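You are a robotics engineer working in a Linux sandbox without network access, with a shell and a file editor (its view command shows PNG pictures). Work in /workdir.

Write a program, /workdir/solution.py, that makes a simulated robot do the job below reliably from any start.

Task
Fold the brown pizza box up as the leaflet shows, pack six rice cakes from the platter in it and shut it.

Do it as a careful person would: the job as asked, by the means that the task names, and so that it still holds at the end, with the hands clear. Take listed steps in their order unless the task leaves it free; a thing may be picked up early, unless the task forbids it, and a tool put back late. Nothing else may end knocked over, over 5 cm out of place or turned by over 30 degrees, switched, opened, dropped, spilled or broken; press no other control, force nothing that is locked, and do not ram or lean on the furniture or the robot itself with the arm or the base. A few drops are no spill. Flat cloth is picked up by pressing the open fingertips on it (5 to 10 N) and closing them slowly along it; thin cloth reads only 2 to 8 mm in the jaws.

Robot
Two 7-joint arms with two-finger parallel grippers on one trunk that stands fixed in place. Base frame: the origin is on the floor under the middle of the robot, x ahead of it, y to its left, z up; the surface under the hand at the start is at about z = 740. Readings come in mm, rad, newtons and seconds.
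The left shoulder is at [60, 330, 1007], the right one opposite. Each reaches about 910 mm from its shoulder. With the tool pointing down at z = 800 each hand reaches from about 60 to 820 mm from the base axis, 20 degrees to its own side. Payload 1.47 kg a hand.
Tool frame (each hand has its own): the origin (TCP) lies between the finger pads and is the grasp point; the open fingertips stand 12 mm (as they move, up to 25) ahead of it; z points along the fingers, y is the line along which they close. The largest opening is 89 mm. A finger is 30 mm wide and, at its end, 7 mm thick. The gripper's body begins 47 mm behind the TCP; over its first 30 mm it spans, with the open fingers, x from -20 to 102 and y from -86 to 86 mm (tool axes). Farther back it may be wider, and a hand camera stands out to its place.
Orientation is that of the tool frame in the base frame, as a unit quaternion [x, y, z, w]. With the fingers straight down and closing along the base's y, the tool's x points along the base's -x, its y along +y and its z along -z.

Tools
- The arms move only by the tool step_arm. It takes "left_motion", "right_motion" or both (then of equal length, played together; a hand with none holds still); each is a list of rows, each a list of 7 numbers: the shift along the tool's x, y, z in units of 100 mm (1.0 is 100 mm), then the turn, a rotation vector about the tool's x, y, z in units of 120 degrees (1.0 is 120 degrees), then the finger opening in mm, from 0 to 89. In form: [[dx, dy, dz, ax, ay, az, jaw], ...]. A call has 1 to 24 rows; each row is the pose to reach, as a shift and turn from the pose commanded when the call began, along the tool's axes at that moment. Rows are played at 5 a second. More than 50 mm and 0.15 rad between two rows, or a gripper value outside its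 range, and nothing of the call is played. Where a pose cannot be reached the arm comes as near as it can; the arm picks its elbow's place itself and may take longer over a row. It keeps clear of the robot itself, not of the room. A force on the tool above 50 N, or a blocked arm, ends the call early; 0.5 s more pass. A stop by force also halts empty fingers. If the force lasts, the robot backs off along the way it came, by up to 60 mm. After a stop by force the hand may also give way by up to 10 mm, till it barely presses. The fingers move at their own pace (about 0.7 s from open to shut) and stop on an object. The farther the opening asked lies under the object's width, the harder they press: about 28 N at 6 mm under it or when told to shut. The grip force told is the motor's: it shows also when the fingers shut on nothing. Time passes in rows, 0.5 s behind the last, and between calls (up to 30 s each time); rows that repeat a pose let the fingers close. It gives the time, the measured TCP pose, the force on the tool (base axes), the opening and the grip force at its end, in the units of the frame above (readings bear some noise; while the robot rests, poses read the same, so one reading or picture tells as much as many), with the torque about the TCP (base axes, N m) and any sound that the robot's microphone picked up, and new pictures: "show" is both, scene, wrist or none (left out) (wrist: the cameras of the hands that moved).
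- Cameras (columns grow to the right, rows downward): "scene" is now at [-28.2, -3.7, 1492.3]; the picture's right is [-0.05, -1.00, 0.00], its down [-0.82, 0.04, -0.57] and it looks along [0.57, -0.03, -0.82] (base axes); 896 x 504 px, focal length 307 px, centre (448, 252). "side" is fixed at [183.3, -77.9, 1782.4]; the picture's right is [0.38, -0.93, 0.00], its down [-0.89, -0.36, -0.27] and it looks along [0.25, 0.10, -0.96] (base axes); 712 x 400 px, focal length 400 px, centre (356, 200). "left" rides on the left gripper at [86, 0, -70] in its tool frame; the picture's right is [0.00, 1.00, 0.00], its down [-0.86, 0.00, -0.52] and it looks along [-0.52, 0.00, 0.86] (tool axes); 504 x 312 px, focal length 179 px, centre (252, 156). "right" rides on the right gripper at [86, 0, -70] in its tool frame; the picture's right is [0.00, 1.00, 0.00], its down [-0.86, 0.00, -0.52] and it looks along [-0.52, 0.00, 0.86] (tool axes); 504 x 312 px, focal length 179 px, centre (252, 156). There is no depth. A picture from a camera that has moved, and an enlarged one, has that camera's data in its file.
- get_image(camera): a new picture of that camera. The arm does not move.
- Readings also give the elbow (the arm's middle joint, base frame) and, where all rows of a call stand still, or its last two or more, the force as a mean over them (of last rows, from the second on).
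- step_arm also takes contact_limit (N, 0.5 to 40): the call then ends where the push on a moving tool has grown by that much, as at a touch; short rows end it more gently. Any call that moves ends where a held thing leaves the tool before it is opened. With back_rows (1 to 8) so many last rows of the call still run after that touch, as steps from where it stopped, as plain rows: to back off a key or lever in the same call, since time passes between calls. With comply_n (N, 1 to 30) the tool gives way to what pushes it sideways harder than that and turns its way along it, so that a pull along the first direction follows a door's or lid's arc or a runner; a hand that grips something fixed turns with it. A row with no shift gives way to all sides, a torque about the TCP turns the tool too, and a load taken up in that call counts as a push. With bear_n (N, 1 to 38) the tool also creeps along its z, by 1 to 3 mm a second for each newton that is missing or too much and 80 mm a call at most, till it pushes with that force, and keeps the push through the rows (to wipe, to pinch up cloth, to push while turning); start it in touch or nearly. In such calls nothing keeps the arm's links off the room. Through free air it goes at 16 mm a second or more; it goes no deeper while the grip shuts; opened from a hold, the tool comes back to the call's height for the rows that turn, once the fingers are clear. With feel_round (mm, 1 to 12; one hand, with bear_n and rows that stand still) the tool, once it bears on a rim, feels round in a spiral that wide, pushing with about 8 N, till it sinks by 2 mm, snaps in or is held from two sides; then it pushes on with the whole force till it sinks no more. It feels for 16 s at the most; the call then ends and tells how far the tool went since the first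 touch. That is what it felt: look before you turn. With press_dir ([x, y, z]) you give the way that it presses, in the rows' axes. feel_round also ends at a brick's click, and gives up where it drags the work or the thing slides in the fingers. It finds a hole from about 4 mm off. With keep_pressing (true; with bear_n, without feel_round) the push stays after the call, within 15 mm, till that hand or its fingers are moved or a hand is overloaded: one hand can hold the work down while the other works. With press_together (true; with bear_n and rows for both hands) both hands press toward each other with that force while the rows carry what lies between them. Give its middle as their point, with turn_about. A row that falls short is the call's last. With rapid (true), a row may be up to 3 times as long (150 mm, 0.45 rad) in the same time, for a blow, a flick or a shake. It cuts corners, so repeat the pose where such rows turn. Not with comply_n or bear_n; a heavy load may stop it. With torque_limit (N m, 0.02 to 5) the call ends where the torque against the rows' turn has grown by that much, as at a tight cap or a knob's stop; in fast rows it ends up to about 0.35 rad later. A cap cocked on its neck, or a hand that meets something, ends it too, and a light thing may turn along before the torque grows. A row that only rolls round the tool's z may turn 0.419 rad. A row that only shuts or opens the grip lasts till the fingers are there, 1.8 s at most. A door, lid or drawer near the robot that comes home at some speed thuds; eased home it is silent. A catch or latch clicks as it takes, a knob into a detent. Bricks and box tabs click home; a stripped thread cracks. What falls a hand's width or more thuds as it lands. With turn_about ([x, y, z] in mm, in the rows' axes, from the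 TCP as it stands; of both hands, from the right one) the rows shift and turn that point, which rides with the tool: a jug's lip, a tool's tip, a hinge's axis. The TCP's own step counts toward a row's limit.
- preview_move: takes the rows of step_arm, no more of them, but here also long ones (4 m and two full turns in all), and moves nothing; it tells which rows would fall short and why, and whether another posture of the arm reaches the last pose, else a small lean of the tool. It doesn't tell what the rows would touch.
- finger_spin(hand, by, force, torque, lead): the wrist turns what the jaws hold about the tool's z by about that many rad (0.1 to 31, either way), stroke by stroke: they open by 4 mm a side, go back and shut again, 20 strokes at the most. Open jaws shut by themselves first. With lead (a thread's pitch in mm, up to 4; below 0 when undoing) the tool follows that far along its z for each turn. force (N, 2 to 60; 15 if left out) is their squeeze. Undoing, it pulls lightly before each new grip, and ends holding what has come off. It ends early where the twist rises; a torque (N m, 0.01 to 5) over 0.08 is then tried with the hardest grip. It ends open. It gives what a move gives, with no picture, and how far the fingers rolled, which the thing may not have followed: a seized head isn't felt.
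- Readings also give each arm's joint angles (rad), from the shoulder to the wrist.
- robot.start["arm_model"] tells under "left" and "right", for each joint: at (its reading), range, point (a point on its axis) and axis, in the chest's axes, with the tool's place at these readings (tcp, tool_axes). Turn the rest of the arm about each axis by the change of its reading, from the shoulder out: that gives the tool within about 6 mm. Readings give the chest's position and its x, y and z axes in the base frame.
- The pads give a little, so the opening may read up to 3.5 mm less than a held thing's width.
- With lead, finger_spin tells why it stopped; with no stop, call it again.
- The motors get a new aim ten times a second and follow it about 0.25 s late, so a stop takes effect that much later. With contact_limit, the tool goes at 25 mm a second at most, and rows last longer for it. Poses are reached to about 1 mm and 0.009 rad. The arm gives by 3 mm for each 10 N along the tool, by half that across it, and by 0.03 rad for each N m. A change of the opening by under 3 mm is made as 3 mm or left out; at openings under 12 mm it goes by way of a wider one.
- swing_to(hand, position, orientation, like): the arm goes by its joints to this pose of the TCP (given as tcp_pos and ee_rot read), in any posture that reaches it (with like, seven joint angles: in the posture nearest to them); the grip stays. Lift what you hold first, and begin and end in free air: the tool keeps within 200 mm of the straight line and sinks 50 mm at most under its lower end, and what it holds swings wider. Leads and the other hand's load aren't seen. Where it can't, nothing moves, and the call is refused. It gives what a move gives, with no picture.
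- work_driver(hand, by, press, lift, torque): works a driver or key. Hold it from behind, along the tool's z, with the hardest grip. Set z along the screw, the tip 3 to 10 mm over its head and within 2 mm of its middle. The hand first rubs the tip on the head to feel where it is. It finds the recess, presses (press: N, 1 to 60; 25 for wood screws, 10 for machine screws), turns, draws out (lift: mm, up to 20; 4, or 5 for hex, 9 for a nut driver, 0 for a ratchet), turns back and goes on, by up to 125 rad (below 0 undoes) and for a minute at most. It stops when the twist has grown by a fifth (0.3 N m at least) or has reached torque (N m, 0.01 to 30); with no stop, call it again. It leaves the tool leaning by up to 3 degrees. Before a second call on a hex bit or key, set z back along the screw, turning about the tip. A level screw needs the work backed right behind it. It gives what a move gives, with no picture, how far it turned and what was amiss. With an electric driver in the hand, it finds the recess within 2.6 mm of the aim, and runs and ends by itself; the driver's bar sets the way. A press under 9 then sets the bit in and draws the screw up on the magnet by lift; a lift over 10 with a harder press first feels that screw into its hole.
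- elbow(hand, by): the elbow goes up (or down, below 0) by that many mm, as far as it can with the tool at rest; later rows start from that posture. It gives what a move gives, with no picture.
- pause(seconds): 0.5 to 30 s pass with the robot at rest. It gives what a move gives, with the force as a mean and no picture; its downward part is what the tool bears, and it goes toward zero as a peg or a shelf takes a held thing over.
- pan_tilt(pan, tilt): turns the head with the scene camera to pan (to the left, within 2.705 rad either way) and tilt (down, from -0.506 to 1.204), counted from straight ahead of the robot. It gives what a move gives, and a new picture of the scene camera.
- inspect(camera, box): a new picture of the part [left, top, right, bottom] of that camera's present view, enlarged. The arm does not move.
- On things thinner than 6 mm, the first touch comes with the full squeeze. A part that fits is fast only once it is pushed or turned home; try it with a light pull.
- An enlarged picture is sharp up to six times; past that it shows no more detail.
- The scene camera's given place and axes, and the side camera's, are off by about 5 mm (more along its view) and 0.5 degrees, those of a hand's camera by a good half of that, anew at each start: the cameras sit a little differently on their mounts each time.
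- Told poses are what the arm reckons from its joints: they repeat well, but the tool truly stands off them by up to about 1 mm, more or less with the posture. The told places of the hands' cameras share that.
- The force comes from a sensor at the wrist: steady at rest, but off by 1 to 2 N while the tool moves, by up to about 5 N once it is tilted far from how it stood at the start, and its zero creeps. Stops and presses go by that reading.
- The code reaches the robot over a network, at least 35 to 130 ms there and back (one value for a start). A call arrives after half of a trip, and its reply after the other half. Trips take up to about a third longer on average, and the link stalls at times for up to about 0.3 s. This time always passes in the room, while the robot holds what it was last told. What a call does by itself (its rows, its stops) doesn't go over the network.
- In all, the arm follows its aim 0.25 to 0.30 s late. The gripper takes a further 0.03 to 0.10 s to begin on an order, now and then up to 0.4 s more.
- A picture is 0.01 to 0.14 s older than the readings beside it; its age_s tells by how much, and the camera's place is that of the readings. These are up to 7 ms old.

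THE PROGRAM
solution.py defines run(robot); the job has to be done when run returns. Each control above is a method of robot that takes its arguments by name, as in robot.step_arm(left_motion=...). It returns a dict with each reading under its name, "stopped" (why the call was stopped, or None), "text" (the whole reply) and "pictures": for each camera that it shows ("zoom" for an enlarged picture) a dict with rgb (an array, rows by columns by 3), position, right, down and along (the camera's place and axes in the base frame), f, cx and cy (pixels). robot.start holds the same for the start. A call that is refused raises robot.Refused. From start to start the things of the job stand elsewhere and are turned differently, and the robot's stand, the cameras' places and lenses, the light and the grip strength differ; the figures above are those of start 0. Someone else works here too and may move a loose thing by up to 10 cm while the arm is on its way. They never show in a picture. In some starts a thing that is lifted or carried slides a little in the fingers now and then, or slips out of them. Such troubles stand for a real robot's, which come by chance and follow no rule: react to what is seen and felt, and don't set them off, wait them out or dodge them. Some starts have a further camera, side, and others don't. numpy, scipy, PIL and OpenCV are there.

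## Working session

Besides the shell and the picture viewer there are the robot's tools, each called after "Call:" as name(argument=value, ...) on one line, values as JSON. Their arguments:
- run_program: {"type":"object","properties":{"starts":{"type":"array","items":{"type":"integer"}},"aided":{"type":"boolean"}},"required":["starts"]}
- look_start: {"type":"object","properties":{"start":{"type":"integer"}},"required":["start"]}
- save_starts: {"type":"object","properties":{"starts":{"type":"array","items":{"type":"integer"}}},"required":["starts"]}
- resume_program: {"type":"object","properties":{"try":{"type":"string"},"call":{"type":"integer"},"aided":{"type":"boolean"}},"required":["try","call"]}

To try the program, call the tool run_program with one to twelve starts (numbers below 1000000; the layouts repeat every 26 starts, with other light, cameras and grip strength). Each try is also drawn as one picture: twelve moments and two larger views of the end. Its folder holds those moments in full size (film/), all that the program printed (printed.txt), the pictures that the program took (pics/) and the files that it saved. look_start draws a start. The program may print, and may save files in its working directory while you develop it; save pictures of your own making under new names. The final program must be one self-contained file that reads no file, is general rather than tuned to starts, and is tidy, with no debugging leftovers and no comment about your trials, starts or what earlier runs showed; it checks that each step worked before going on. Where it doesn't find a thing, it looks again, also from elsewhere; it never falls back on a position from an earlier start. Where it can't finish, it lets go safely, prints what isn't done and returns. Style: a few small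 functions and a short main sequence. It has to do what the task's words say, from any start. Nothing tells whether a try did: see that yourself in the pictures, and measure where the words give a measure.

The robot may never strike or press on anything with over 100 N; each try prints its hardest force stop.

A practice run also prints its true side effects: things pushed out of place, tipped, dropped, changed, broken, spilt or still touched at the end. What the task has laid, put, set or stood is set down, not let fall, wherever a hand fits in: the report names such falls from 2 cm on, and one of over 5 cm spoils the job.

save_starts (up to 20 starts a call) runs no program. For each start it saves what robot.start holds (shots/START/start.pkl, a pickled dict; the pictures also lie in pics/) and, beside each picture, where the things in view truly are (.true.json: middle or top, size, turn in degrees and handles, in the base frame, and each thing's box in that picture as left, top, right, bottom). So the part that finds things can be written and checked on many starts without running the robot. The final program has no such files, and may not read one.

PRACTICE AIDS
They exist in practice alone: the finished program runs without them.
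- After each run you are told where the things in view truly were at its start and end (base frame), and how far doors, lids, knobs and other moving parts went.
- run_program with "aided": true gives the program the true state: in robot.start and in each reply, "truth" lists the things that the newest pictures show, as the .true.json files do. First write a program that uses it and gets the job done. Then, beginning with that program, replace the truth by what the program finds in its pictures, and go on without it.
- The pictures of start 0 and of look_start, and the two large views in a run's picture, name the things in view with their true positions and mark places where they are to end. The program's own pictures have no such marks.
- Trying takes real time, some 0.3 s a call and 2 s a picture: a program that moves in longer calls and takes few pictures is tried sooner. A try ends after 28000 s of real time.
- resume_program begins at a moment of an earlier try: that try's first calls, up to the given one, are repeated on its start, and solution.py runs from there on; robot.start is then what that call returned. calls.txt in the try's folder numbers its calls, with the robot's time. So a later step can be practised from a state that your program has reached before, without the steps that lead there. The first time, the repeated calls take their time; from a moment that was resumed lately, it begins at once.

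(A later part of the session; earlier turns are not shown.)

Call:
run_program(starts=[468,469,470,471,472,473,474,475,476,477,478,479])

```text
start 468: the program ran to its end; ended at 748 s after 462 calls; force stops 0; side effects: none; picture: runs/040_start468/film.png
truly, at the start (base frame, mm): brown pizza box middle [463.0, 117.0, 741.0], turned 0.0 degrees; rice cake middle [500.0, -242.0, 758.0], turned -94.0 degrees; brown pizza box inside top [463.0, 118.0, 743.0], turned 0.0 degrees; rice cake middle [500.0, -168.0, 758.0], turned -94.0 degrees; rice cake middle [575.0, -168.0, 758.0], turned -89.0 degrees; rice cake middle [425.0, -242.0, 758.0], turned -87.0 degrees; rice cake middle [575.0, -242.0, 758.0], turned -89.0 degrees; rice cake middle [425.0, -168.0, 758.0], turned -87.0 degrees; brown pizza box front wall middle [463.0, 0.0, 741.0], turned to -0.0 degrees (shut 90.0, open 0.0); platter middle [500.0, -205.0, 746.0], turned -90.0 degrees; brown pizza box wall top middle [463.0, -29.0, 741.0], turned to -0.0 degrees (shut 90.0, open 0.0); brown pizza box inner wall middle [463.0, -56.0, 741.0], turned to 0.0 degrees (shut 90.0, open 0.0); brown pizza box left front ear middle [352.0, -1.0, 741.0], turned to -0.0 degrees (shut 90.0, open 0.0); brown pizza box right front ear middle [575.0, -1.0, 741.0], turned to -0.0 degrees (shut 90.0, open 0.0); brown pizza box left side middle [352.0, 117.0, 741.0], turned to 0.0 degrees (shut 90.0, open 0.0); brown pizza box right side middle [575.0, 117.0, 741.0], turned to 0.0 degrees (shut 90.0, open 0.0)
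truly, at the end (base frame, mm): brown pizza box middle [402.0, -6.0, 741.0], turned 0.0 degrees; rice cake middle [353.0, 32.0, 757.0], turned -90.0 degrees; brown pizza box inside top [402.0, -4.0, 743.0], turned 0.0 degrees; rice cake middle [355.0, -38.0, 757.0], turned -90.0 degrees; rice cake middle [403.0, 32.0, 757.0], turned -90.0 degrees; rice cake middle [403.0, -38.0, 757.0], turned -90.0 degrees; rice cake middle [452.0, 33.0, 757.0], turned -180.0 degrees; rice cake middle [451.0, -37.0, 757.0], turned -90.0 degrees; brown pizza box wall top middle [402.0, -94.0, 792.0], turned to 86.4 degrees (shut 90.0, open 0.0); brown pizza box lid flap middle [402.0, -87.0, 771.0], turned to 85.8 degrees (shut 90.0, open 0.0); brown pizza box front wall middle [402.0, -98.0, 767.0], turned to 89.5 degrees (shut 90.0, open 0.0); brown pizza box inner wall middle [402.0, -91.0, 767.0], turned to 94.0 degrees (shut 90.0, open 0.0); brown pizza box right front ear middle [460.0, -94.0, 767.0], turned to 89.6 degrees (shut 90.0, open 0.0); brown pizza box left front ear middle [345.0, -94.0, 767.0], turned to 89.6 degrees (shut 90.0, open 0.0); brown pizza box lid middle [402.0, 1.0, 791.0], turned to 92.5 degrees (shut 90.0, open 0.0); brown pizza box right lid wing middle [483.0, -2.0, 772.0], turned to 92.7 degrees (shut 90.0, open 0.0)
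truly, parts that move: brown pizza box front wall turns from 90 (shut) to 0 (open) degrees: -0 at the start, -0 to 90.7 on the way, 89.5 at the end; brown pizza box wall top turns from 90 (shut) to 0 (open) degrees: -0 at the start, -0 to 98.2 on the way, 86.4 at the end; brown pizza box inner wall turns from 90 (shut) to 0 (open) degrees: 0 at the start, 0 to 106.5 on the way, 94 at the end; brown pizza box left front ear turns from 90 (shut) to 0 (open) degrees: -0 at the start, -27.9 to 169.2 on the way, 89.6 at the end; brown pizza box right front ear turns from 90 (shut) to 0 (open) degrees: -0 at the start, -27.9 to 169.9 on the way, 89.6 at the end; brown pizza box left side turns from 90 (shut) to 0 (open) degrees: 0 at the start, 0 to 146.6 on the way, 88.9 at the end; brown pizza box right side turns from 90 (shut) to 0 (open) degrees: 0 at the start, 0 to 146.8 on the way, 88.9 at the end; brown pizza box lid turns from 90 (shut) to 0 (open) degrees: 0 at the start, -1.6 to 92.5 on the way, 92.5 at the end

start 469: the program ran to its end; ended at 659 s after 397 calls; force stops 0; side effects: none; picture: runs/040_start469/film.png
truly, at the start (base frame, mm): brown pizza box middle [600.0, 116.0, 741.0], turned 0.0 degrees; rice cake middle [600.0, -168.0, 758.0], turned -94.0 degrees; brown pizza box inside top [600.0, 118.0, 743.0], turned 0.0 degrees; rice cake middle [525.0, -168.0, 758.0], turned -87.0 degrees; rice cake middle [675.0, -168.0, 758.0], turned -89.0 degrees; rice cake middle [675.0, -242.0, 758.0], turned -89.0 degrees; rice cake middle [525.0, -242.0, 758.0], turned -87.0 degrees; rice cake middle [600.0, -242.0, 758.0], turned -94.0 degrees; brown pizza box left side middle [488.0, 116.0, 741.0], turned to 0.0 degrees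 (shut 90.0, open 0.0); brown pizza box left front ear middle [488.0, -1.0, 741.0], turned to -0.0 degrees (shut 90.0, open 0.0); brown pizza box left back ear middle [489.0, 233.0, 741.0], turned to 0.0 degrees (shut 90.0, open 0.0); brown pizza box front wall middle [600.0, 0.0, 741.0], turned to -0.0 degrees (shut 90.0, open 0.0); brown pizza box back wall middle [600.0, 233.0, 741.0], turned to -0.0 degrees (shut 90.0, open 0.0); brown pizza box wall top middle [600.0, -29.0, 741.0], turned to -0.0 degrees (shut 90.0, open 0.0); brown pizza box inner wall middle [600.0, -57.0, 741.0], turned to 0.0 degrees (shut 90.0, open 0.0); brown pizza box left lid wing middle [498.0, 348.0, 741.0], turned to 0.0 degrees (shut 90.0, open 0.0)
truly, at the end (base frame, mm): brown pizza box middle [500.0, -4.0, 741.0], turned 0.0 degrees; rice cake middle [449.0, 34.0, 757.0], turned -89.0 degrees; brown pizza box inside top [500.0, -2.0, 743.0], turned 0.0 degrees; rice cake middle [450.0, -35.0, 757.0], turned -90.0 degrees; rice cake middle [498.0, 36.0, 757.0], turned -90.0 degrees; rice cake middle [499.0, -35.0, 757.0], turned -90.0 degrees; rice cake middle [548.0, 35.0, 757.0], turned -89.0 degrees; rice cake middle [547.0, -35.0, 757.0], turned -90.0 degrees; brown pizza box wall top middle [500.0, -93.0, 792.0], turned to 85.9 degrees (shut 90.0, open 0.0); brown pizza box lid flap middle [500.0, -85.0, 771.0], turned to 85.9 degrees (shut 90.0, open 0.0); brown pizza box front wall middle [500.0, -96.0, 767.0], turned to 89.5 degrees (shut 90.0, open 0.0); brown pizza box inner wall middle [500.0, -89.0, 767.0], turned to 94.5 degrees (shut 90.0, open 0.0); brown pizza box right front ear middle [558.0, -92.0, 767.0], turned to 89.6 degrees (shut 90.0, open 0.0); brown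 pizza box left front ear middle [443.0, -93.0, 767.0], turned to 89.6 degrees (shut 90.0, open 0.0); brown pizza box lid middle [500.0, 3.0, 792.0], turned to 92.4 degrees (shut 90.0, open 0.0); brown pizza box right lid wing middle [581.0, 0.0, 772.0], turned to 92.7 degrees (shut 90.0, open 0.0)
truly, parts that move: brown pizza box left side turns from 90 (shut) to 0 (open) degrees: 0 at the start, 0 to 146 on the way, 88.9 at the end; brown pizza box left front ear turns from 90 (shut) to 0 (open) degrees: -0 at the start, -27.4 to 168.8 on the way, 89.6 at the end; brown pizza box left back ear turns from 90 (shut) to 0 (open) degrees: 0 at the start, -27.3 to 172 on the way, 89.4 at the end; brown pizza box front wall turns from 90 (shut) to 0 (open) degrees: -0 at the start, -0 to 90.7 on the way, 89.5 at the end; brown pizza box back wall turns from 90 (shut) to 0 (open) degrees: -0 at the start, -0 to 90.5 on the way, 87.5 at the end; brown pizza box wall top turns from 90 (shut) to 0 (open) degrees: -0 at the start, -0 to 98.2 on the way, 85.9 at the end; brown pizza box inner wall turns from 90 (shut) to 0 (open) degrees: 0 at the start, 0 to 107.3 on the way, 94.5 at the end; brown pizza box left lid wing turns from 90 (shut) to 0 (open) degrees: 0 at the start, 0 to 170.7 on the way, 93.1 at the end

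start 470: the program ran to its end; ended at 684 s after 399 calls; force stops 0; side effects: none; picture: runs/040_start470/film.png
truly, at the start (base frame, mm): brown pizza box middle [650.0, 116.0, 741.0], turned 0.0 degrees; rice cake middle [650.0, -168.0, 758.0], turned -94.0 degrees; brown pizza box inside top [650.0, 118.0, 743.0], turned 0.0 degrees; rice cake middle [725.0, -168.0, 758.0], turned -89.0 degrees; rice cake middle [575.0, -168.0, 758.0], turned -87.0 degrees; rice cake middle [575.0, -242.0, 758.0], turned -87.0 degrees; rice cake middle [650.0, -242.0, 758.0], turned -94.0 degrees; rice cake middle [725.0, -242.0, 758.0], turned -89.0 degrees; brown pizza box left side middle [538.0, 116.0, 741.0], turned to 0.0 degrees (shut 90.0, open 0.0); brown pizza box left front ear middle [538.0, -1.0, 741.0], turned to -0.0 degrees (shut 90.0, open 0.0); brown pizza box left back ear middle [539.0, 233.0, 741.0], turned to 0.0 degrees (shut 90.0, open 0.0); brown pizza box front wall middle [650.0, 0.0, 741.0], turned to -0.0 degrees (shut 90.0, open 0.0); brown pizza box wall top middle [650.0, -29.0, 741.0], turned to -0.0 degrees (shut 90.0, open 0.0); brown pizza box back wall middle [650.0, 233.0, 741.0], turned to -0.0 degrees (shut 90.0, open 0.0); brown pizza box inner wall middle [650.0, -57.0, 741.0], turned to 0.0 degrees (shut 90.0, open 0.0); platter middle [650.0, -205.0, 746.0], turned -90.0 degrees
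truly, at the end (base frame, mm): brown pizza box middle [551.0, -7.0, 741.0], turned 0.0 degrees; rice cake middle [502.0, 32.0, 757.0], turned -89.0 degrees; brown pizza box inside top [551.0, -5.0, 743.0], turned 0.0 degrees; rice cake middle [503.0, -38.0, 757.0], turned -89.0 degrees; rice cake middle [551.0, 32.0, 757.0], turned -89.0 degrees; rice cake middle [552.0, -37.0, 757.0], turned -89.0 degrees; rice cake middle [600.0, 33.0, 757.0], turned -89.0 degrees; rice cake middle [600.0, -37.0, 757.0], turned -89.0 degrees; brown pizza box wall top middle [552.0, -95.0, 792.0], turned to 83.4 degrees (shut 90.0, open 0.0); brown pizza box lid flap middle [552.0, -88.0, 771.0], turned to 85.9 degrees (shut 90.0, open 0.0); brown pizza box front wall middle [552.0, -99.0, 767.0], turned to 89.5 degrees (shut 90.0, open 0.0); brown pizza box inner wall middle [552.0, -92.0, 768.0], turned to 97.0 degrees (shut 90.0, open 0.0); brown pizza box right front ear middle [610.0, -95.0, 767.0], turned to 89.6 degrees (shut 90.0, open 0.0); brown pizza box left front ear middle [494.0, -96.0, 767.0], turned to 89.6 degrees (shut 90.0, open 0.0); brown pizza box lid middle [551.0, 0.0, 792.0], turned to 92.4 degrees (shut 90.0, open 0.0); brown pizza box right lid wing middle [632.0, -3.0, 772.0], turned to 92.8 degrees (shut 90.0, open 0.0)
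truly, parts that move: brown pizza box left side turns from 90 (shut) to 0 (open) degrees: 0 at the start, 0 to 145.8 on the way, 88.8 at the end; brown pizza box left front ear turns from 90 (shut) to 0 (open) degrees: -0 at the start, -26.7 to 170.9 on the way, 89.6 at the end; brown pizza box left back ear turns from 90 (shut) to 0 (open) degrees: 0 at the start, -26.7 to 171.5 on the way, 89.6 at the end; brown pizza box front wall turns from 90 (shut) to 0 (open) degrees: -0 at the start, -0 to 90.7 on the way, 89.5 at the end; brown pizza box wall top turns from 90 (shut) to 0 (open) degrees: -0 at the start, -0 to 98.2 on the way, 83.4 at the end; brown pizza box back wall turns from 90 (shut) to 0 (open) degrees: -0 at the start, -0.1 to 90.5 on the way, 87.5 at the end; brown pizza box inner wall turns from 90 (shut) to 0 (open) degrees: 0 at the start, 0 to 109.6 on the way, 97 at the end; brown pizza box lid turns from 90 (shut) to 0 (open) degrees: 0 at the start, -1.7 to 92.4 on the way, 92.4 at the end

start 471: the program ran to its end; ended at 652 s after 395 calls; force stops 0; side effects: none; picture: runs/040_start471/film.png
truly, at the start (base frame, mm): brown pizza box middle [600.0, 116.0, 741.0], turned 0.0 degrees; rice cake middle [675.0, -168.0, 758.0], turned -89.0 degrees; brown pizza box inside top [600.0, 118.0, 743.0], turned 0.0 degrees; rice cake middle [525.0, -242.0, 758.0], turned -87.0 degrees; rice cake middle [525.0, -168.0, 758.0], turned -87.0 degrees; rice cake middle [600.0, -242.0, 758.0], turned -94.0 degrees; rice cake middle [600.0, -168.0, 758.0], turned -94.0 degrees; rice cake middle [675.0, -242.0, 758.0], turned -89.0 degrees; brown pizza box left side middle [488.0, 116.0, 741.0], turned to 0.0 degrees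 (shut 90.0, open 0.0); brown pizza box left back ear middle [489.0, 233.0, 741.0], turned to 0.0 degrees (shut 90.0, open 0.0); brown pizza box left front ear middle [488.0, -1.0, 741.0], turned to -0.0 degrees (shut 90.0, open 0.0); brown pizza box back wall middle [600.0, 233.0, 741.0], turned to -0.0 degrees (shut 90.0, open 0.0); brown pizza box front wall middle [600.0, 0.0, 741.0], turned to -0.0 degrees (shut 90.0, open 0.0); brown pizza box wall top middle [600.0, -29.0, 741.0], turned to -0.0 degrees (shut 90.0, open 0.0); brown pizza box left lid wing middle [498.0, 348.0, 741.0], turned to 0.0 degrees (shut 90.0, open 0.0); brown pizza box inner wall middle [600.0, -57.0, 741.0], turned to 0.0 degrees (shut 90.0, open 0.0)
truly, at the end (base frame, mm): brown pizza box middle [501.0, -9.0, 741.0], turned 0.0 degrees; rice cake middle [451.0, 29.0, 757.0], turned -90.0 degrees; brown pizza box inside top [501.0, -7.0, 743.0], turned 0.0 degrees; rice cake middle [452.0, -40.0, 757.0], turned -90.0 degrees; rice cake middle [500.0, 30.0, 757.0], turned -90.0 degrees; rice cake middle [500.0, -41.0, 757.0], turned -90.0 degrees; rice cake middle [549.0, 30.0, 757.0], turned -90.0 degrees; rice cake middle [549.0, -39.0, 757.0], turned -90.0 degrees; brown pizza box wall top middle [502.0, -97.0, 792.0], turned to 84.2 degrees (shut 90.0, open 0.0); brown pizza box lid flap middle [502.0, -89.0, 771.0], turned to 85.9 degrees (shut 90.0, open 0.0); brown pizza box front wall middle [502.0, -100.0, 767.0], turned to 89.5 degrees (shut 90.0, open 0.0); brown pizza box inner wall middle [502.0, -94.0, 768.0], turned to 96.3 degrees (shut 90.0, open 0.0); brown pizza box right front ear middle [559.0, -97.0, 767.0], turned to 89.6 degrees (shut 90.0, open 0.0);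 brown pizza box left front ear middle [444.0, -97.0, 767.0], turned to 89.6 degrees (shut 90.0, open 0.0); brown pizza box lid middle [501.0, -2.0, 792.0], turned to 92.4 degrees (shut 90.0, open 0.0); brown pizza box right lid wing middle [583.0, -5.0, 772.0], turned to 91.9 degrees (shut 90.0, open 0.0)
truly, parts that move: brown pizza box left side turns from 90 (shut) to 0 (open) degrees: 0 at the start, 0 to 146.1 on the way, 88.9 at the end; brown pizza box left back ear turns from 90 (shut) to 0 (open) degrees: 0 at the start, -27.7 to 171.1 on the way, 89.2 at the end; brown pizza box left front ear turns from 90 (shut) to 0 (open) degrees: -0 at the start, -27.7 to 169.6 on the way, 89.6 at the end; brown pizza box back wall turns from 90 (shut) to 0 (open) degrees: -0 at the start, -0.1 to 90.5 on the way, 87.5 at the end; brown pizza box front wall turns from 90 (shut) to 0 (open) degrees: -0 at the start, -0 to 90.7 on the way, 89.5 at the end; brown pizza box wall top turns from 90 (shut) to 0 (open) degrees: -0 at the start, -0 to 98.2 on the way, 84.2 at the end; brown pizza box left lid wing turns from 90 (shut) to 0 (open) degrees: 0 at the start, 0 to 169.6 on the way, 92.9 at the end; brown pizza box inner wall turns from 90 (shut) to 0 (open) degrees: 0 at the start, 0 to 106.9 on the way, 96.3 at the end

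start 472: the program ran to its end; ended at 652 s after 398 calls; force stops 0; side effects: none; picture: runs/040_start472/film.png
truly, at the start (base frame, mm): brown pizza box middle [600.0, 116.0, 741.0], turned 0.0 degrees; rice cake middle [675.0, -242.0, 758.0], turned -89.0 degrees; brown pizza box inside top [600.0, 118.0, 743.0], turned 0.0 degrees; rice cake middle [600.0, -168.0, 758.0], turned -94.0 degrees; rice cake middle [525.0, -242.0, 758.0], turned -87.0 degrees; rice cake middle [675.0, -168.0, 758.0], turned -89.0 degrees; rice cake middle [525.0, -168.0, 758.0], turned -87.0 degrees; rice cake middle [600.0, -242.0, 758.0], turned -94.0 degrees; platter middle [600.0, -205.0, 746.0], turned -90.0 degrees; brown pizza box left side middle [488.0, 116.0, 741.0], turned to 0.0 degrees (shut 90.0, open 0.0); brown pizza box inner wall middle [600.0, -57.0, 741.0], turned to 0.0 degrees (shut 90.0, open 0.0); brown pizza box left back ear middle [489.0, 233.0, 741.0], turned to 0.0 degrees (shut 90.0, open 0.0); brown pizza box left front ear middle [488.0, -1.0, 741.0], turned to -0.0 degrees (shut 90.0, open 0.0); brown pizza box wall top middle [600.0, -29.0, 741.0], turned to -0.0 degrees (shut 90.0, open 0.0); brown pizza box back wall middle [600.0, 233.0, 741.0], turned to -0.0 degrees (shut 90.0, open 0.0); brown pizza box front wall middle [600.0, 0.0, 741.0], turned to -0.0 degrees (shut 90.0, open 0.0)
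truly, at the end (base frame, mm): brown pizza box middle [500.0, 1.0, 741.0], turned 0.0 degrees; rice cake middle [451.0, 41.0, 757.0], turned -89.0 degrees; brown pizza box inside top [500.0, 2.0, 743.0], turned 0.0 degrees; rice cake middle [452.0, -29.0, 757.0], turned -89.0 degrees; rice cake middle [500.0, 41.0, 757.0], turned -89.0 degrees; rice cake middle [501.0, -28.0, 757.0], turned -89.0 degrees; rice cake middle [549.0, 42.0, 757.0], turned -89.0 degrees; rice cake middle [550.0, -27.0, 757.0], turned -89.0 degrees; brown pizza box wall top middle [501.0, -88.0, 792.0], turned to 84.5 degrees (shut 90.0, open 0.0); brown pizza box lid flap middle [501.0, -80.0, 771.0], turned to 87.2 degrees (shut 90.0, open 0.0); brown pizza box front wall middle [501.0, -91.0, 767.0], turned to 89.5 degrees (shut 90.0, open 0.0); brown pizza box inner wall middle [501.0, -85.0, 767.0], turned to 95.9 degrees (shut 90.0, open 0.0); brown pizza box right front ear middle [558.0, -87.0, 767.0], turned to 89.6 degrees (shut 90.0, open 0.0); brown pizza box left front ear middle [443.0, -88.0, 767.0], turned to 89.6 degrees (shut 90.0, open 0.0); brown pizza box lid middle [500.0, 7.0, 792.0], turned to 91.4 degrees (shut 90.0, open 0.0); brown pizza box right lid wing middle [581.0, 4.0, 772.0], turned to 93.2 degrees (shut 90.0, open 0.0)
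truly, parts that move: brown pizza box left side turns from 90 (shut) to 0 (open) degrees: 0 at the start, 0 to 146.4 on the way, 88.8 at the end; brown pizza box inner wall turns from 90 (shut) to 0 (open) degrees: 0 at the start, 0 to 110.4 on the way, 95.9 at the end; brown pizza box left back ear turns from 90 (shut) to 0 (open) degrees: 0 at the start, -27.9 to 170.2 on the way, 91.7 at the end; brown pizza box left front ear turns from 90 (shut) to 0 (open) degrees: -0 at the start, -27.9 to 172 on the way, 89.6 at the end; brown pizza box wall top turns from 90 (shut) to 0 (open) degrees: -0 at the start, -0 to 98.2 on the way, 84.5 at the end; brown pizza box back wall turns from 90 (shut) to 0 (open) degrees: -0 at the start, -0.1 to 90.5 on the way, 88.6 at the end; brown pizza box front wall turns from 90 (shut) to 0 (open) degrees: -0 at the start, -0 to 90.7 on the way, 89.5 at the end; brown pizza box lid turns from 90 (shut) to 0 (open) degrees: 0 at the start, -1.8 to 91.4 on the way, 91.4 at the end

start 473: the program ran to its end; ended at 646 s after 397 calls; force stops 0; side effects: none; picture: runs/040_start473/film.png
truly, at the start (base frame, mm): brown pizza box middle [600.0, 116.0, 741.0], turned 0.0 degrees; rice cake middle [600.0, -168.0, 758.0], turned -94.0 degrees; brown pizza box inside top [600.0, 118.0, 743.0], turned 0.0 degrees; rice cake middle [675.0, -168.0, 758.0], turned -89.0 degrees; rice cake middle [525.0, -168.0, 758.0], turned -87.0 degrees; rice cake middle [600.0, -242.0, 758.0], turned -94.0 degrees; rice cake middle [675.0, -242.0, 758.0], turned -89.0 degrees; rice cake middle [525.0, -242.0, 758.0], turned -87.0 degrees; brown pizza box left side middle [488.0, 116.0, 741.0], turned to 0.0 degrees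 (shut 90.0, open 0.0); brown pizza box left back ear middle [489.0, 233.0, 741.0], turned to 0.0 degrees (shut 90.0, open 0.0); brown pizza box left front ear middle [488.0, -1.0, 741.0], turned to -0.0 degrees (shut 90.0, open 0.0); platter middle [600.0, -205.0, 746.0], turned -90.0 degrees; brown pizza box back wall middle [600.0, 233.0, 741.0], turned to -0.0 degrees (shut 90.0, open 0.0); brown pizza box front wall middle [600.0, 0.0, 741.0], turned to -0.0 degrees (shut 90.0, open 0.0); brown pizza box wall top middle [600.0, -29.0, 741.0], turned to -0.0 degrees (shut 90.0, open 0.0); steel cup middle [380.0, -620.0, 779.0], turned 0.0 degrees
truly, at the end (base frame, mm): brown pizza box middle [502.0, -6.0, 741.0], turned 0.0 degrees; rice cake middle [453.0, 32.0, 757.0], turned -90.0 degrees; brown pizza box inside top [502.0, -5.0, 743.0], turned 0.0 degrees; rice cake middle [453.0, -37.0, 757.0], turned -90.0 degrees; rice cake middle [502.0, 33.0, 757.0], turned -90.0 degrees; rice cake middle [502.0, -37.0, 757.0], turned -90.0 degrees; rice cake middle [553.0, 33.0, 757.0], turned -90.0 degrees; rice cake middle [552.0, -37.0, 757.0], turned -90.0 degrees; brown pizza box wall top middle [502.0, -95.0, 792.0], turned to 83.3 degrees (shut 90.0, open 0.0); brown pizza box lid flap middle [502.0, -87.0, 771.0], turned to 86.0 degrees (shut 90.0, open 0.0); brown pizza box front wall middle [502.0, -98.0, 767.0], turned to 89.5 degrees (shut 90.0, open 0.0); brown pizza box inner wall middle [502.0, -91.0, 768.0], turned to 97.1 degrees (shut 90.0, open 0.0); brown pizza box right front ear middle [559.0, -95.0, 767.0], turned to 89.6 degrees (shut 90.0, open 0.0); brown pizza box left front ear middle [444.0, -95.0, 767.0], turned to 89.6 degrees (shut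 90.0, open 0.0); brown pizza box lid middle [502.0, 1.0, 792.0], turned to 92.4 degrees (shut 90.0, open 0.0); brown pizza box right lid wing middle [582.0, -2.0, 772.0], turned to 93.8 degrees (shut 90.0, open 0.0)
truly, parts that move: brown pizza box left side turns from 90 (shut) to 0 (open) degrees: 0 at the start, 0 to 146.2 on the way, 88.8 at the end; brown pizza box left back ear turns from 90 (shut) to 0 (open) degrees: 0 at the start, -27.9 to 172 on the way, 89.4 at the end; brown pizza box left front ear turns from 90 (shut) to 0 (open) degrees: -0 at the start, -27.9 to 170.4 on the way, 89.6 at the end; brown pizza box back wall turns from 90 (shut) to 0 (open) degrees: -0 at the start, -0 to 90.5 on the way, 87.5 at the end; brown pizza box front wall turns from 90 (shut) to 0 (open) degrees: -0 at the start, -0 to 90.7 on the way, 89.5 at the end; brown pizza box wall top turns from 90 (shut) to 0 (open) degrees: -0 at the start, -0 to 98 on the way, 83.3 at the end; brown pizza box lid turns from 90 (shut) to 0 (open) degrees: 0 at the start, -1.7 to 92.4 on the way, 92.4 at the end; brown pizza box right lid wing turns from 90 (shut) to 0 (open) degrees: 0 at the start, 0 to 171.8 on the way, 93.8 at the end

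start 474: the program ran to its end; ended at 649 s after 395 calls; force stops 0; side effects: none; picture: runs/040_start474/film.png
truly, at the start (base frame, mm): brown pizza box middle [600.0, 116.0, 741.0], turned 0.0 degrees; rice cake middle [675.0, -242.0, 758.0], turned -89.0 degrees; brown pizza box inside top [600.0, 118.0, 743.0], turned 0.0 degrees; rice cake middle [600.0, -168.0, 758.0], turned -94.0 degrees; rice cake middle [675.0, -168.0, 758.0], turned -89.0 degrees; rice cake middle [525.0, -168.0, 758.0], turned -87.0 degrees; rice cake middle [525.0, -242.0, 758.0], turned -87.0 degrees; rice cake middle [600.0, -242.0, 758.0], turned -94.0 degrees; brown pizza box left side middle [488.0, 116.0, 741.0], turned to 0.0 degrees (shut 90.0, open 0.0); platter middle [600.0, -205.0, 746.0], turned -90.0 degrees; brown pizza box left front ear middle [488.0, -1.0, 741.0], turned to -0.0 degrees (shut 90.0, open 0.0); brown pizza box left back ear middle [489.0, 233.0, 741.0], turned to 0.0 degrees (shut 90.0, open 0.0); brown pizza box inner wall middle [600.0, -57.0, 741.0], turned to 0.0 degrees (shut 90.0, open 0.0); brown pizza box front wall middle [600.0, 0.0, 741.0], turned to -0.0 degrees (shut 90.0, open 0.0); brown pizza box wall top middle [600.0, -29.0, 741.0], turned to -0.0 degrees (shut 90.0, open 0.0); brown pizza box back wall middle [600.0, 233.0, 741.0], turned to -0.0 degrees (shut 90.0, open 0.0)
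truly, at the end (base frame, mm): brown pizza box middle [502.0, -5.0, 741.0], turned 0.0 degrees; rice cake middle [453.0, 34.0, 757.0], turned -90.0 degrees; brown pizza box inside top [502.0, -3.0, 743.0], turned 0.0 degrees; rice cake middle [453.0, -36.0, 757.0], turned -90.0 degrees; rice cake middle [502.0, 34.0, 757.0], turned -90.0 degrees; rice cake middle [502.0, -36.0, 757.0], turned -90.0 degrees; rice cake middle [551.0, 35.0, 757.0], turned -90.0 degrees; rice cake middle [550.0, -35.0, 757.0], turned -90.0 degrees; brown pizza box wall top middle [503.0, -93.0, 792.0], turned to 83.4 degrees (shut 90.0, open 0.0); brown pizza box lid flap middle [503.0, -85.0, 771.0], turned to 85.9 degrees (shut 90.0, open 0.0); brown pizza box front wall middle [503.0, -96.0, 767.0], turned to 89.5 degrees (shut 90.0, open 0.0); brown pizza box inner wall middle [503.0, -90.0, 768.0], turned to 97.0 degrees (shut 90.0, open 0.0); brown pizza box right front ear middle [560.0, -93.0, 767.0], turned to 89.6 degrees (shut 90.0, open 0.0); brown pizza box left front ear middle [445.0, -93.0, 767.0], turned to 89.6 degrees (shut 90.0, open 0.0); brown pizza box lid middle [502.0, 2.0, 792.0], turned to 92.4 degrees (shut 90.0, open 0.0); brown pizza box right lid wing middle [584.0, -1.0, 772.0], turned to 92.4 degrees (shut 90.0, open 0.0)
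truly, parts that move: brown pizza box left side turns from 90 (shut) to 0 (open) degrees: 0 at the start, 0 to 145.9 on the way, 88.9 at the end; brown pizza box left front ear turns from 90 (shut) to 0 (open) degrees: -0 at the start, -27.2 to 170.8 on the way, 89.6 at the end; brown pizza box left back ear turns from 90 (shut) to 0 (open) degrees: 0 at the start, -27.2 to 170.6 on the way, 88.9 at the end; brown pizza box inner wall turns from 90 (shut) to 0 (open) degrees: 0 at the start, 0 to 110 on the way, 97 at the end; brown pizza box front wall turns from 90 (shut) to 0 (open) degrees: -0 at the start, -0 to 90.7 on the way, 89.5 at the end; brown pizza box wall top turns from 90 (shut) to 0 (open) degrees: -0 at the start, -0 to 98.2 on the way, 83.4 at the end; brown pizza box back wall turns from 90 (shut) to 0 (open) degrees: -0 at the start, -0.4 to 90.5 on the way, 87.5 at the end; brown pizza box lid turns from 90 (shut) to 0 (open) degrees: 0 at the start, -1.7 to 92.4 on the way, 92.4 at the end

start 475: the program ran to its end; ended at 725 s after 440 calls; force stops 0; side effects: none; picture: runs/040_start475/film.png
truly, at the start (base frame, mm): brown pizza box middle [500.0, 116.0, 741.0], turned 0.0 degrees; rice cake middle [425.0, -168.0, 758.0], turned -87.0 degrees; brown pizza box inside top [500.0, 118.0, 743.0], turned 0.0 degrees; rice cake middle [575.0, -168.0, 758.0], turned -89.0 degrees; rice cake middle [500.0, -168.0, 758.0], turned -94.0 degrees; rice cake middle [575.0, -242.0, 758.0], turned -89.0 degrees; rice cake middle [425.0, -242.0, 758.0], turned -87.0 degrees; rice cake middle [500.0, -242.0, 758.0], turned -94.0 degrees; platter middle [500.0, -205.0, 746.0], turned -90.0 degrees; brown pizza box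 front wall middle [500.0, 0.0, 741.0], turned to -0.0 degrees (shut 90.0, open 0.0); brown pizza box left side middle [388.0, 116.0, 741.0], turned to 0.0 degrees (shut 90.0, open 0.0); brown pizza box wall top middle [500.0, -29.0, 741.0], turned to -0.0 degrees (shut 90.0, open 0.0); brown pizza box left front ear middle [388.0, -1.0, 741.0], turned to -0.0 degrees (shut 90.0, open 0.0); brown pizza box right side middle [612.0, 116.0, 741.0], turned to 0.0 degrees (shut 90.0, open 0.0); brown pizza box inner wall middle [500.0, -57.0, 741.0], turned to 0.0 degrees (shut 90.0, open 0.0); brown pizza box right front ear middle [612.0, -1.0, 741.0], turned to -0.0 degrees (shut 90.0, open 0.0)
truly, at the end (base frame, mm): brown pizza box middle [401.0, -3.0, 741.0], turned 0.0 degrees; rice cake middle [350.0, 35.0, 757.0], turned -90.0 degrees; brown pizza box inside top [401.0, -2.0, 743.0], turned 0.0 degrees; rice cake middle [350.0, -33.0, 757.0], turned -90.0 degrees; rice cake middle [399.0, 36.0, 757.0], turned -90.0 degrees; rice cake middle [399.0, -33.0, 757.0], turned -90.0 degrees; rice cake middle [448.0, 36.0, 757.0], turned -90.0 degrees; rice cake middle [448.0, -33.0, 757.0], turned -90.0 degrees; brown pizza box wall top middle [401.0, -92.0, 792.0], turned to 86.1 degrees (shut 90.0, open 0.0); brown pizza box lid flap middle [401.0, -85.0, 771.0], turned to 87.0 degrees (shut 90.0, open 0.0); brown pizza box front wall middle [401.0, -95.0, 767.0], turned to 89.5 degrees (shut 90.0, open 0.0); brown pizza box inner wall middle [401.0, -89.0, 767.0], turned to 94.4 degrees (shut 90.0, open 0.0); brown pizza box left front ear middle [343.0, -92.0, 767.0], turned to 89.6 degrees (shut 90.0, open 0.0); brown pizza box lid middle [401.0, 3.0, 791.0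], turned to 91.5 degrees (shut 90.0, open 0.0); brown pizza box right lid wing middle [481.0, 0.0, 772.0], turned to 94.7 degrees (shut 90.0, open 0.0); brown pizza box right side middle [488.0, -3.0, 767.0], turned to 89.2 degrees (shut 90.0, open 0.0)
truly, parts that move: brown pizza box front wall turns from 90 (shut) to 0 (open) degrees: -0 at the start, -0 to 90.7 on the way, 89.5 at the end; brown pizza box left side turns from 90 (shut) to 0 (open) degrees: 0 at the start, 0 to 146.3 on the way, 88.9 at the end; brown pizza box wall top turns from 90 (shut) to 0 (open) degrees: -0 at the start, -0 to 98.2 on the way, 86.1 at the end; brown pizza box left front ear turns from 90 (shut) to 0 (open) degrees: -0 at the start, -27.9 to 171.6 on the way, 89.6 at the end; brown pizza box right side turns from 90 (shut) to 0 (open) degrees: 0 at the start, -0.1 to 146.6 on the way, 89.2 at the end; brown pizza box inner wall turns from 90 (shut) to 0 (open) degrees: 0 at the start, 0 to 109.9 on the way, 94.4 at the end; brown pizza box right front ear turns from 90 (shut) to 0 (open) degrees: -0 at the start, -27.9 to 170.5 on the way, 89.6 at the end; brown pizza box lid turns from 90 (shut) to 0 (open) degrees: 0 at the start, -1.8 to 91.5 on the way, 91.5 at the end

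start 476: the program ran to its end; ended at 666 s after 403 calls; force stops 0; side effects: none; picture: runs/040_start476/film.png
truly, at the start (base frame, mm): brown pizza box middle [600.0, 116.0, 741.0], turned 0.0 degrees; rice cake middle [525.0, -168.0, 758.0], turned -87.0 degrees; brown pizza box inside top [600.0, 118.0, 743.0], turned 0.0 degrees; rice cake middle [600.0, -242.0, 758.0], turned -94.0 degrees; rice cake middle [525.0, -242.0, 758.0], turned -87.0 degrees; rice cake middle [675.0, -242.0, 758.0], turned -89.0 degrees; rice cake middle [675.0, -168.0, 758.0], turned -89.0 degrees; rice cake middle [600.0, -168.0, 758.0], turned -94.0 degrees; brown pizza box left side middle [488.0, 116.0, 741.0], turned to 0.0 degrees (shut 90.0, open 0.0); brown pizza box left front ear middle [488.0, -1.0, 741.0], turned to -0.0 degrees (shut 90.0, open 0.0); platter middle [600.0, -205.0, 746.0], turned -90.0 degrees; brown pizza box left back ear middle [489.0, 233.0, 741.0], turned to 0.0 degrees (shut 90.0, open 0.0); brown pizza box front wall middle [600.0, 0.0, 741.0], turned to -0.0 degrees (shut 90.0, open 0.0); brown pizza box wall top middle [600.0, -29.0, 741.0], turned to -0.0 degrees (shut 90.0, open 0.0); brown pizza box inner wall middle [600.0, -57.0, 741.0], turned to 0.0 degrees (shut 90.0, open 0.0); brown pizza box back wall middle [600.0, 233.0, 741.0], turned to -0.0 degrees (shut 90.0, open 0.0)
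truly, at the end (base frame, mm): brown pizza box middle [502.0, -1.0, 741.0], turned 0.0 degrees; rice cake middle [453.0, 38.0, 757.0], turned -89.0 degrees; brown pizza box inside top [502.0, 0.0, 743.0], turned 0.0 degrees; rice cake middle [453.0, -32.0, 757.0], turned -89.0 degrees; rice cake middle [501.0, 38.0, 757.0], turned -89.0 degrees; rice cake middle [501.0, -31.0, 757.0], turned -90.0 degrees; rice cake middle [550.0, 39.0, 757.0], turned -90.0 degrees; rice cake middle [550.0, -30.0, 757.0], turned -89.0 degrees; brown pizza box wall top middle [503.0, -90.0, 792.0], turned to 84.3 degrees (shut 90.0, open 0.0); brown pizza box lid flap middle [503.0, -82.0, 771.0], turned to 85.9 degrees (shut 90.0, open 0.0); brown pizza box front wall middle [503.0, -93.0, 767.0], turned to 89.5 degrees (shut 90.0, open 0.0); brown pizza box inner wall middle [503.0, -87.0, 768.0], turned to 96.2 degrees (shut 90.0, open 0.0); brown pizza box right front ear middle [560.0, -89.0, 767.0], turned to 89.6 degrees (shut 90.0, open 0.0); brown pizza box left front ear middle [445.0, -90.0, 767.0], turned to 89.6 degrees (shut 90.0, open 0.0); brown pizza box lid middle [502.0, 6.0, 792.0], turned to 92.4 degrees (shut 90.0, open 0.0); brown pizza box right lid wing middle [583.0, 3.0, 772.0], turned to 92.8 degrees (shut 90.0, open 0.0)
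truly, parts that move: brown pizza box left side turns from 90 (shut) to 0 (open) degrees: 0 at the start, 0 to 146 on the way, 88.9 at the end; brown pizza box left front ear turns from 90 (shut) to 0 (open) degrees: -0 at the start, -27.3 to 172 on the way, 89.6 at the end; brown pizza box left back ear turns from 90 (shut) to 0 (open) degrees: 0 at the start, -27.2 to 170 on the way, 88.7 at the end; brown pizza box front wall turns from 90 (shut) to 0 (open) degrees: -0 at the start, -0 to 90.7 on the way, 89.5 at the end; brown pizza box wall top turns from 90 (shut) to 0 (open) degrees: -0 at the start, -0 to 98.1 on the way, 84.3 at the end; brown pizza box inner wall turns from 90 (shut) to 0 (open) degrees: 0 at the start, 0 to 108.3 on the way, 96.2 at the end; brown pizza box back wall turns from 90 (shut) to 0 (open) degrees: -0 at the start, -0.1 to 90.5 on the way, 87.5 at the end; brown pizza box lid turns from 90 (shut) to 0 (open) degrees: 0 at the start, -2.6 to 92.5 on the way, 92.4 at the end

start 477: the program ran to its end; ended at 733 s after 445 calls; force stops 0; side effects: none; picture: runs/040_start477/film.png
truly, at the start (base frame, mm): brown pizza box middle [500.0, 116.0, 741.0], turned 0.0 degrees; rice cake middle [500.0, -242.0, 758.0], turned -94.0 degrees; brown pizza box inside top [500.0, 118.0, 743.0], turned 0.0 degrees; rice cake middle [575.0, -168.0, 758.0], turned -89.0 degrees; rice cake middle [500.0, -168.0, 758.0], turned -94.0 degrees; rice cake middle [575.0, -242.0, 758.0], turned -89.0 degrees; rice cake middle [425.0, -168.0, 758.0], turned -87.0 degrees; rice cake middle [425.0, -242.0, 758.0], turned -87.0 degrees; brown pizza box left side middle [388.0, 116.0, 741.0], turned to 0.0 degrees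 (shut 90.0, open 0.0); brown pizza box front wall middle [500.0, 0.0, 741.0], turned to -0.0 degrees (shut 90.0, open 0.0); brown pizza box left front ear middle [388.0, -1.0, 741.0], turned to -0.0 degrees (shut 90.0, open 0.0); brown pizza box wall top middle [500.0, -29.0, 741.0], turned to -0.0 degrees (shut 90.0, open 0.0); brown pizza box inner wall middle [500.0, -57.0, 741.0], turned to 0.0 degrees (shut 90.0, open 0.0); brown pizza box back wall middle [500.0, 233.0, 741.0], turned to -0.0 degrees (shut 90.0, open 0.0); brown pizza box right side middle [612.0, 116.0, 741.0], turned to 0.0 degrees (shut 90.0, open 0.0); brown pizza box left back ear middle [389.0, 233.0, 741.0], turned to 0.0 degrees (shut 90.0, open 0.0)
truly, at the end (base frame, mm): brown pizza box middle [403.0, 2.0, 741.0], turned 0.0 degrees; rice cake middle [353.0, 43.0, 757.0], turned -90.0 degrees; brown pizza box inside top [402.0, 4.0, 743.0], turned 0.0 degrees; rice cake middle [354.0, -25.0, 757.0], turned -89.0 degrees; rice cake middle [402.0, 45.0, 757.0], turned -89.0 degrees; rice cake middle [403.0, -26.0, 757.0], turned -89.0 degrees; rice cake middle [452.0, 44.0, 757.0], turned -90.0 degrees; rice cake middle [452.0, -25.0, 757.0], turned -90.0 degrees; brown pizza box wall top middle [403.0, -86.0, 792.0], turned to 87.6 degrees (shut 90.0, open 0.0); brown pizza box lid flap middle [403.0, -80.0, 771.0], turned to 88.6 degrees (shut 90.0, open 0.0); brown pizza box front wall middle [403.0, -90.0, 767.0], turned to 89.5 degrees (shut 90.0, open 0.0); brown pizza box inner wall middle [403.0, -83.0, 767.0], turned to 92.9 degrees (shut 90.0, open 0.0); brown pizza box left front ear middle [346.0, -87.0, 767.0], turned to 89.6 degrees (shut 90.0, open 0.0); brown pizza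 box lid middle [402.0, 7.0, 791.0], turned to 90.2 degrees (shut 90.0, open 0.0); brown pizza box right lid wing middle [484.0, 5.0, 772.0], turned to 92.6 degrees (shut 90.0, open 0.0); brown pizza box right side middle [489.0, 3.0, 767.0], turned to 89.2 degrees (shut 90.0, open 0.0)
truly, parts that move: brown pizza box left side turns from 90 (shut) to 0 (open) degrees: 0 at the start, 0 to 145.3 on the way, 88.8 at the end; brown pizza box front wall turns from 90 (shut) to 0 (open) degrees: -0 at the start, -0 to 90.7 on the way, 89.5 at the end; brown pizza box left front ear turns from 90 (shut) to 0 (open) degrees: -0 at the start, -25.3 to 170.3 on the way, 89.6 at the end; brown pizza box wall top turns from 90 (shut) to 0 (open) degrees: -0 at the start, -0 to 98.2 on the way, 87.6 at the end; brown pizza box inner wall turns from 90 (shut) to 0 (open) degrees: 0 at the start, 0 to 107.4 on the way, 92.9 at the end; brown pizza box back wall turns from 90 (shut) to 0 (open) degrees: -0 at the start, -0.2 to 90.5 on the way, 89.9 at the end; brown pizza box right side turns from 90 (shut) to 0 (open) degrees: 0 at the start, 0 to 146.7 on the way, 89.2 at the end; brown pizza box left back ear turns from 90 (shut) to 0 (open) degrees: 0 at the start, -25.3 to 169.8 on the way, 88.1 at the end

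start 478: the program ran to its end; ended at 683 s after 409 calls; force stops 0; side effects: rice cake broken; rice cake broken; rice cake broken; rice cake broken; picture: runs/040_start478/film.png
truly, at the start (base frame, mm): brown pizza box middle [600.0, 116.0, 741.0], turned 0.0 degrees; rice cake middle [600.0, -168.0, 758.0], turned -94.0 degrees; brown pizza box inside top [600.0, 118.0, 743.0], turned 0.0 degrees; rice cake middle [525.0, -168.0, 758.0], turned -87.0 degrees; rice cake middle [675.0, -242.0, 758.0], turned -89.0 degrees; rice cake middle [525.0, -242.0, 758.0], turned -87.0 degrees; rice cake middle [600.0, -242.0, 758.0], turned -94.0 degrees; rice cake middle [675.0, -168.0, 758.0], turned -89.0 degrees; brown pizza box left side middle [488.0, 116.0, 741.0], turned to 0.0 degrees (shut 90.0, open 0.0); brown pizza box left back ear middle [489.0, 233.0, 741.0], turned to 0.0 degrees (shut 90.0, open 0.0); brown pizza box left front ear middle [488.0, -1.0, 741.0], turned to -0.0 degrees (shut 90.0, open 0.0); brown pizza box back wall middle [600.0, 233.0, 741.0], turned to -0.0 degrees (shut 90.0, open 0.0); brown pizza box front wall middle [600.0, 0.0, 741.0], turned to -0.0 degrees (shut 90.0, open 0.0); brown pizza box wall top middle [600.0, -29.0, 741.0], turned to -0.0 degrees (shut 90.0, open 0.0); brown pizza box left lid wing middle [498.0, 348.0, 741.0], turned to 0.0 degrees (shut 90.0, open 0.0); brown pizza box inner wall middle [600.0, -57.0, 741.0], turned to 0.0 degrees (shut 90.0, open 0.0)
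truly, at the end (base frame, mm): brown pizza box middle [498.0, -1.0, 741.0], turned 1.0 degrees; rice cake middle [448.0, 39.0, 757.0], turned -88.0 degrees; brown pizza box inside top [498.0, 1.0, 743.0], turned 1.0 degrees; rice cake middle [449.0, -31.0, 757.0], turned -88.0 degrees; rice cake middle [496.0, 41.0, 757.0], turned -88.0 degrees; rice cake middle [497.0, -29.0, 757.0], turned -88.0 degrees; rice cake middle [546.0, 42.0, 757.0], turned -88.0 degrees; rice cake middle [546.0, -28.0, 757.0], turned -88.0 degrees; brown pizza box wall top middle [500.0, -89.0, 792.0], turned to 83.6 degrees (shut 90.0, open 0.0); brown pizza box lid flap middle [500.0, -81.0, 771.0], turned to 85.9 degrees (shut 90.0, open 0.0); brown pizza box front wall middle [500.0, -93.0, 767.0], turned to 89.5 degrees (shut 90.0, open 0.0); brown pizza box inner wall middle [500.0, -86.0, 768.0], turned to 96.8 degrees (shut 90.0, open 0.0); brown pizza box right front ear middle [557.0, -88.0, 767.0], turned to 89.6 degrees (shut 90.0, open 0.0); brown pizza box left front ear middle [442.0, -90.0, 767.0], turned to 89.6 degrees (shut 90.0, open 0.0); brown pizza box lid middle [498.0, 6.0, 792.0], turned to 92.4 degrees (shut 90.0, open 0.0); brown pizza box right lid wing middle [579.0, 4.0, 772.0], turned to 92.5 degrees (shut 90.0, open 0.0)
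truly, parts that move: brown pizza box left side turns from 90 (shut) to 0 (open) degrees: 0 at the start, 0 to 145.9 on the way, 88.8 at the end; brown pizza box left back ear turns from 90 (shut) to 0 (open) degrees: 0 at the start, -27 to 169.9 on the way, 91.1 at the end; brown pizza box left front ear turns from 90 (shut) to 0 (open) degrees: -0 at the start, -27 to 171.5 on the way, 89.6 at the end; brown pizza box back wall turns from 90 (shut) to 0 (open) degrees: -0 at the start, -0 to 90.5 on the way, 87.5 at the end; brown pizza box front wall turns from 90 (shut) to 0 (open) degrees: -0 at the start, -0 to 90.7 on the way, 89.5 at the end; brown pizza box wall top turns from 90 (shut) to 0 (open) degrees: -0 at the start, -0 to 98.1 on the way, 83.6 at the end; brown pizza box left lid wing turns from 90 (shut) to 0 (open) degrees: 0 at the start, 0 to 172 on the way, 94.5 at the end; brown pizza box inner wall turns from 90 (shut) to 0 (open) degrees: 0 at the start, 0 to 110.4 on the way, 96.8 at the end

start 479: the program ran to its end; ended at 748 s after 441 calls; force stops 0; side effects: none; picture: runs/040_start479/film.png
truly, at the start (base frame, mm): brown pizza box middle [500.0, 66.0, 741.0], turned 0.0 degrees; rice cake middle [425.0, -292.0, 758.0], turned -87.0 degrees; brown pizza box inside top [500.0, 68.0, 743.0], turned 0.0 degrees; rice cake middle [575.0, -292.0, 758.0], turned -89.0 degrees; rice cake middle [500.0, -292.0, 758.0], turned -94.0 degrees; rice cake middle [425.0, -218.0, 758.0], turned -87.0 degrees; rice cake middle [500.0, -218.0, 758.0], turned -94.0 degrees; rice cake middle [575.0, -218.0, 758.0], turned -89.0 degrees; brown pizza box left side middle [388.0, 66.0, 741.0], turned to 0.0 degrees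 (shut 90.0, open 0.0); brown pizza box front wall middle [500.0, -50.0, 741.0], turned to -0.0 degrees (shut 90.0, open 0.0); brown pizza box left front ear middle [388.0, -51.0, 741.0], turned to -0.0 degrees (shut 90.0, open 0.0); brown pizza box wall top middle [500.0, -79.0, 741.0], turned to -0.0 degrees (shut 90.0, open 0.0); brown pizza box inner wall middle [500.0, -107.0, 741.0], turned to 0.0 degrees (shut 90.0, open 0.0); brown pizza box back wall middle [500.0, 183.0, 741.0], turned to -0.0 degrees (shut 90.0, open 0.0); brown pizza box right side middle [612.0, 66.0, 741.0], turned to 0.0 degrees (shut 90.0, open 0.0); brown pizza box left back ear middle [389.0, 183.0, 741.0], turned to 0.0 degrees (shut 90.0, open 0.0)
truly, at the end (base frame, mm): brown pizza box middle [403.0, -28.0, 741.0], turned 0.0 degrees; rice cake middle [355.0, 11.0, 757.0], turned -90.0 degrees; brown pizza box inside top [403.0, -26.0, 743.0], turned 0.0 degrees; rice cake middle [355.0, -59.0, 757.0], turned -90.0 degrees; rice cake middle [403.0, 12.0, 757.0], turned -90.0 degrees; rice cake middle [403.0, -57.0, 757.0], turned -90.0 degrees; rice cake middle [453.0, 12.0, 757.0], turned -90.0 degrees; rice cake middle [453.0, -57.0, 757.0], turned -90.0 degrees; brown pizza box wall top middle [403.0, -116.0, 792.0], turned to 87.1 degrees (shut 90.0, open 0.0); brown pizza box lid flap middle [403.0, -108.0, 771.0], turned to 85.7 degrees (shut 90.0, open 0.0); brown pizza box front wall middle [403.0, -120.0, 767.0], turned to 89.5 degrees (shut 90.0, open 0.0); brown pizza box inner wall middle [403.0, -113.0, 767.0], turned to 93.4 degrees (shut 90.0, open 0.0); brown pizza box right front ear middle [461.0, -116.0, 767.0], turned to 89.6 degrees (shut 90.0, open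 0.0); brown pizza box left front ear middle [346.0, -116.0, 767.0], turned to 89.6 degrees (shut 90.0, open 0.0); brown pizza box lid middle [403.0, -21.0, 791.0], turned to 92.6 degrees (shut 90.0, open 0.0); brown pizza box right lid wing middle [484.0, -24.0, 772.0], turned to 93.1 degrees (shut 90.0, open 0.0)
truly, parts that move: brown pizza box left side turns from 90 (shut) to 0 (open) degrees: 0 at the start, 0 to 149.1 on the way, 89.2 at the end; brown pizza box front wall turns from 90 (shut) to 0 (open) degrees: -0 at the start, -0 to 90.5 on the way, 89.5 at the end; brown pizza box left front ear turns from 90 (shut) to 0 (open) degrees: -0 at the start, -38 to 170.6 on the way, 89.6 at the end; brown pizza box wall top turns from 90 (shut) to 0 (open) degrees: -0 at the start, -0 to 97.9 on the way, 87.1 at the end; brown pizza box inner wall turns from 90 (shut) to 0 (open) degrees: 0 at the start, 0 to 110.2 on the way, 93.4 at the end; brown pizza box back wall turns from 90 (shut) to 0 (open) degrees: -0 at the start, -0.1 to 90.5 on the way, 87.5 at the end; brown pizza box right side turns from 90 (shut) to 0 (open) degrees: 0 at the start, -0.1 to 146.7 on the way, 88.8 at the end; brown pizza box left back ear turns from 90 (shut) to 0 (open) degrees: 0 at the start, -37.9 to 169 on the way, 88.6 at the end
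```

```bash
cd /workdir/runs/040_start478; ls; cat printed.txt; wc -l calls.txt; sed -n 270,380p calls.txt | cut -c1-260
```

```text
calls.txt
film
film.png
pics
printed.txt
solution.py
409 calls.txt
270 482.8 s step_arm
271 484.9 s step_arm
272 486.4 s step_arm
273 488.0 s step_arm
274 490.3 s step_arm
275 490.4 s get_image
276 490.5 s get_image
277 490.5 s get_image
278 494.5 s step_arm
279 496.5 s step_arm
280 497.5 s step_arm
281 498.5 s step_arm
282 501.1 s step_arm
283 501.1 s get_image
284 501.2 s get_image
285 501.3 s get_image
286 504.2 s get_image
287 504.3 s get_image
288 506.6 s step_arm
289 506.6 s get_image
290 509.4 s step_arm
291 511.8 s step_arm
292 514.9 s step_arm
293 515.0 s get_image
294 515.0 s get_image
295 515.1 s get_image
296 520.0 s step_arm
297 522.0 s step_arm
298 523.0 s step_arm
299 524.0 s step_arm
300 525.8 s step_arm
301 525.8 s get_image
302 525.9 s get_image
303 525.9 s get_image
304 529.6 s get_image
305 529.7 s get_image
306 531.3 s step_arm
307 531.4 s get_image
308 534.2 s step_arm
309 536.2 s step_arm
310 536.9 s step_arm
311 538.8 s step_arm
312 539.5 s step_arm
313 541.1 s step_arm
314 544.3 s step_arm
315 544.4 s get_image
316 544.4 s get_image
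317 544.5 s get_image
318 550.3 s step_arm
319 552.3 s step_arm
320 553.3 s step_arm
321 555.1 s step_arm
322 556.6 s step_arm
323 556.7 s get_image
324 556.8 s get_image
325 556.8 s get_image
326 560.8 s get_image
327 560.8 s get_image
328 563.2 s step_arm
329 563.2 s get_image
330 566.8 s step_arm
331 569.1 s step_arm
332 569.9 s step_arm
333 571.5 s step_arm
334 574.0 s step_arm
335 574.1 s get_image
336 574.1 s get_image
337 574.2 s get_image
338 579.7 s step_arm
339 581.7 s step_arm
340 582.7 s step_arm
341 583.7 s step_arm
342 585.5 s step_arm
343 585.5 s get_image
344 585.6 s get_image
345 585.6 s get_image
346 590.0 s get_image
347 590.1 s get_image
348 592.6 s step_arm
349 592.7 s get_image
350 596.3 s step_arm
351 598.6 s step_arm
352 599.4 s step_arm
353 601.3 s step_arm
354 602.0 s step_arm
355 603.6 s step_arm
356 606.2 s step_arm
357 606.3 s get_image
358 606.4 s get_image
359 606.5 s get_image
360 611.5 s step_arm
361 613.5 s step_arm
362 614.5 s step_arm
363 615.6 s step_arm
364 618.0 s step_arm
365 618.1 s get_image
366 618.1 s get_image
367 618.2 s get_image
368 621.4 s get_image
369 621.4 s get_image
370 623.5 s step_arm
371 623.6 s get_image
372 623.6 s get_image
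373 623.7 s get_image
374 627.6 s get_image
375 627.6 s get_image
376 629.6 s step_arm
377 629.6 s get_image
378 629.7 s get_image
379 629.8 s get_image
380 633.7 s get_image
```

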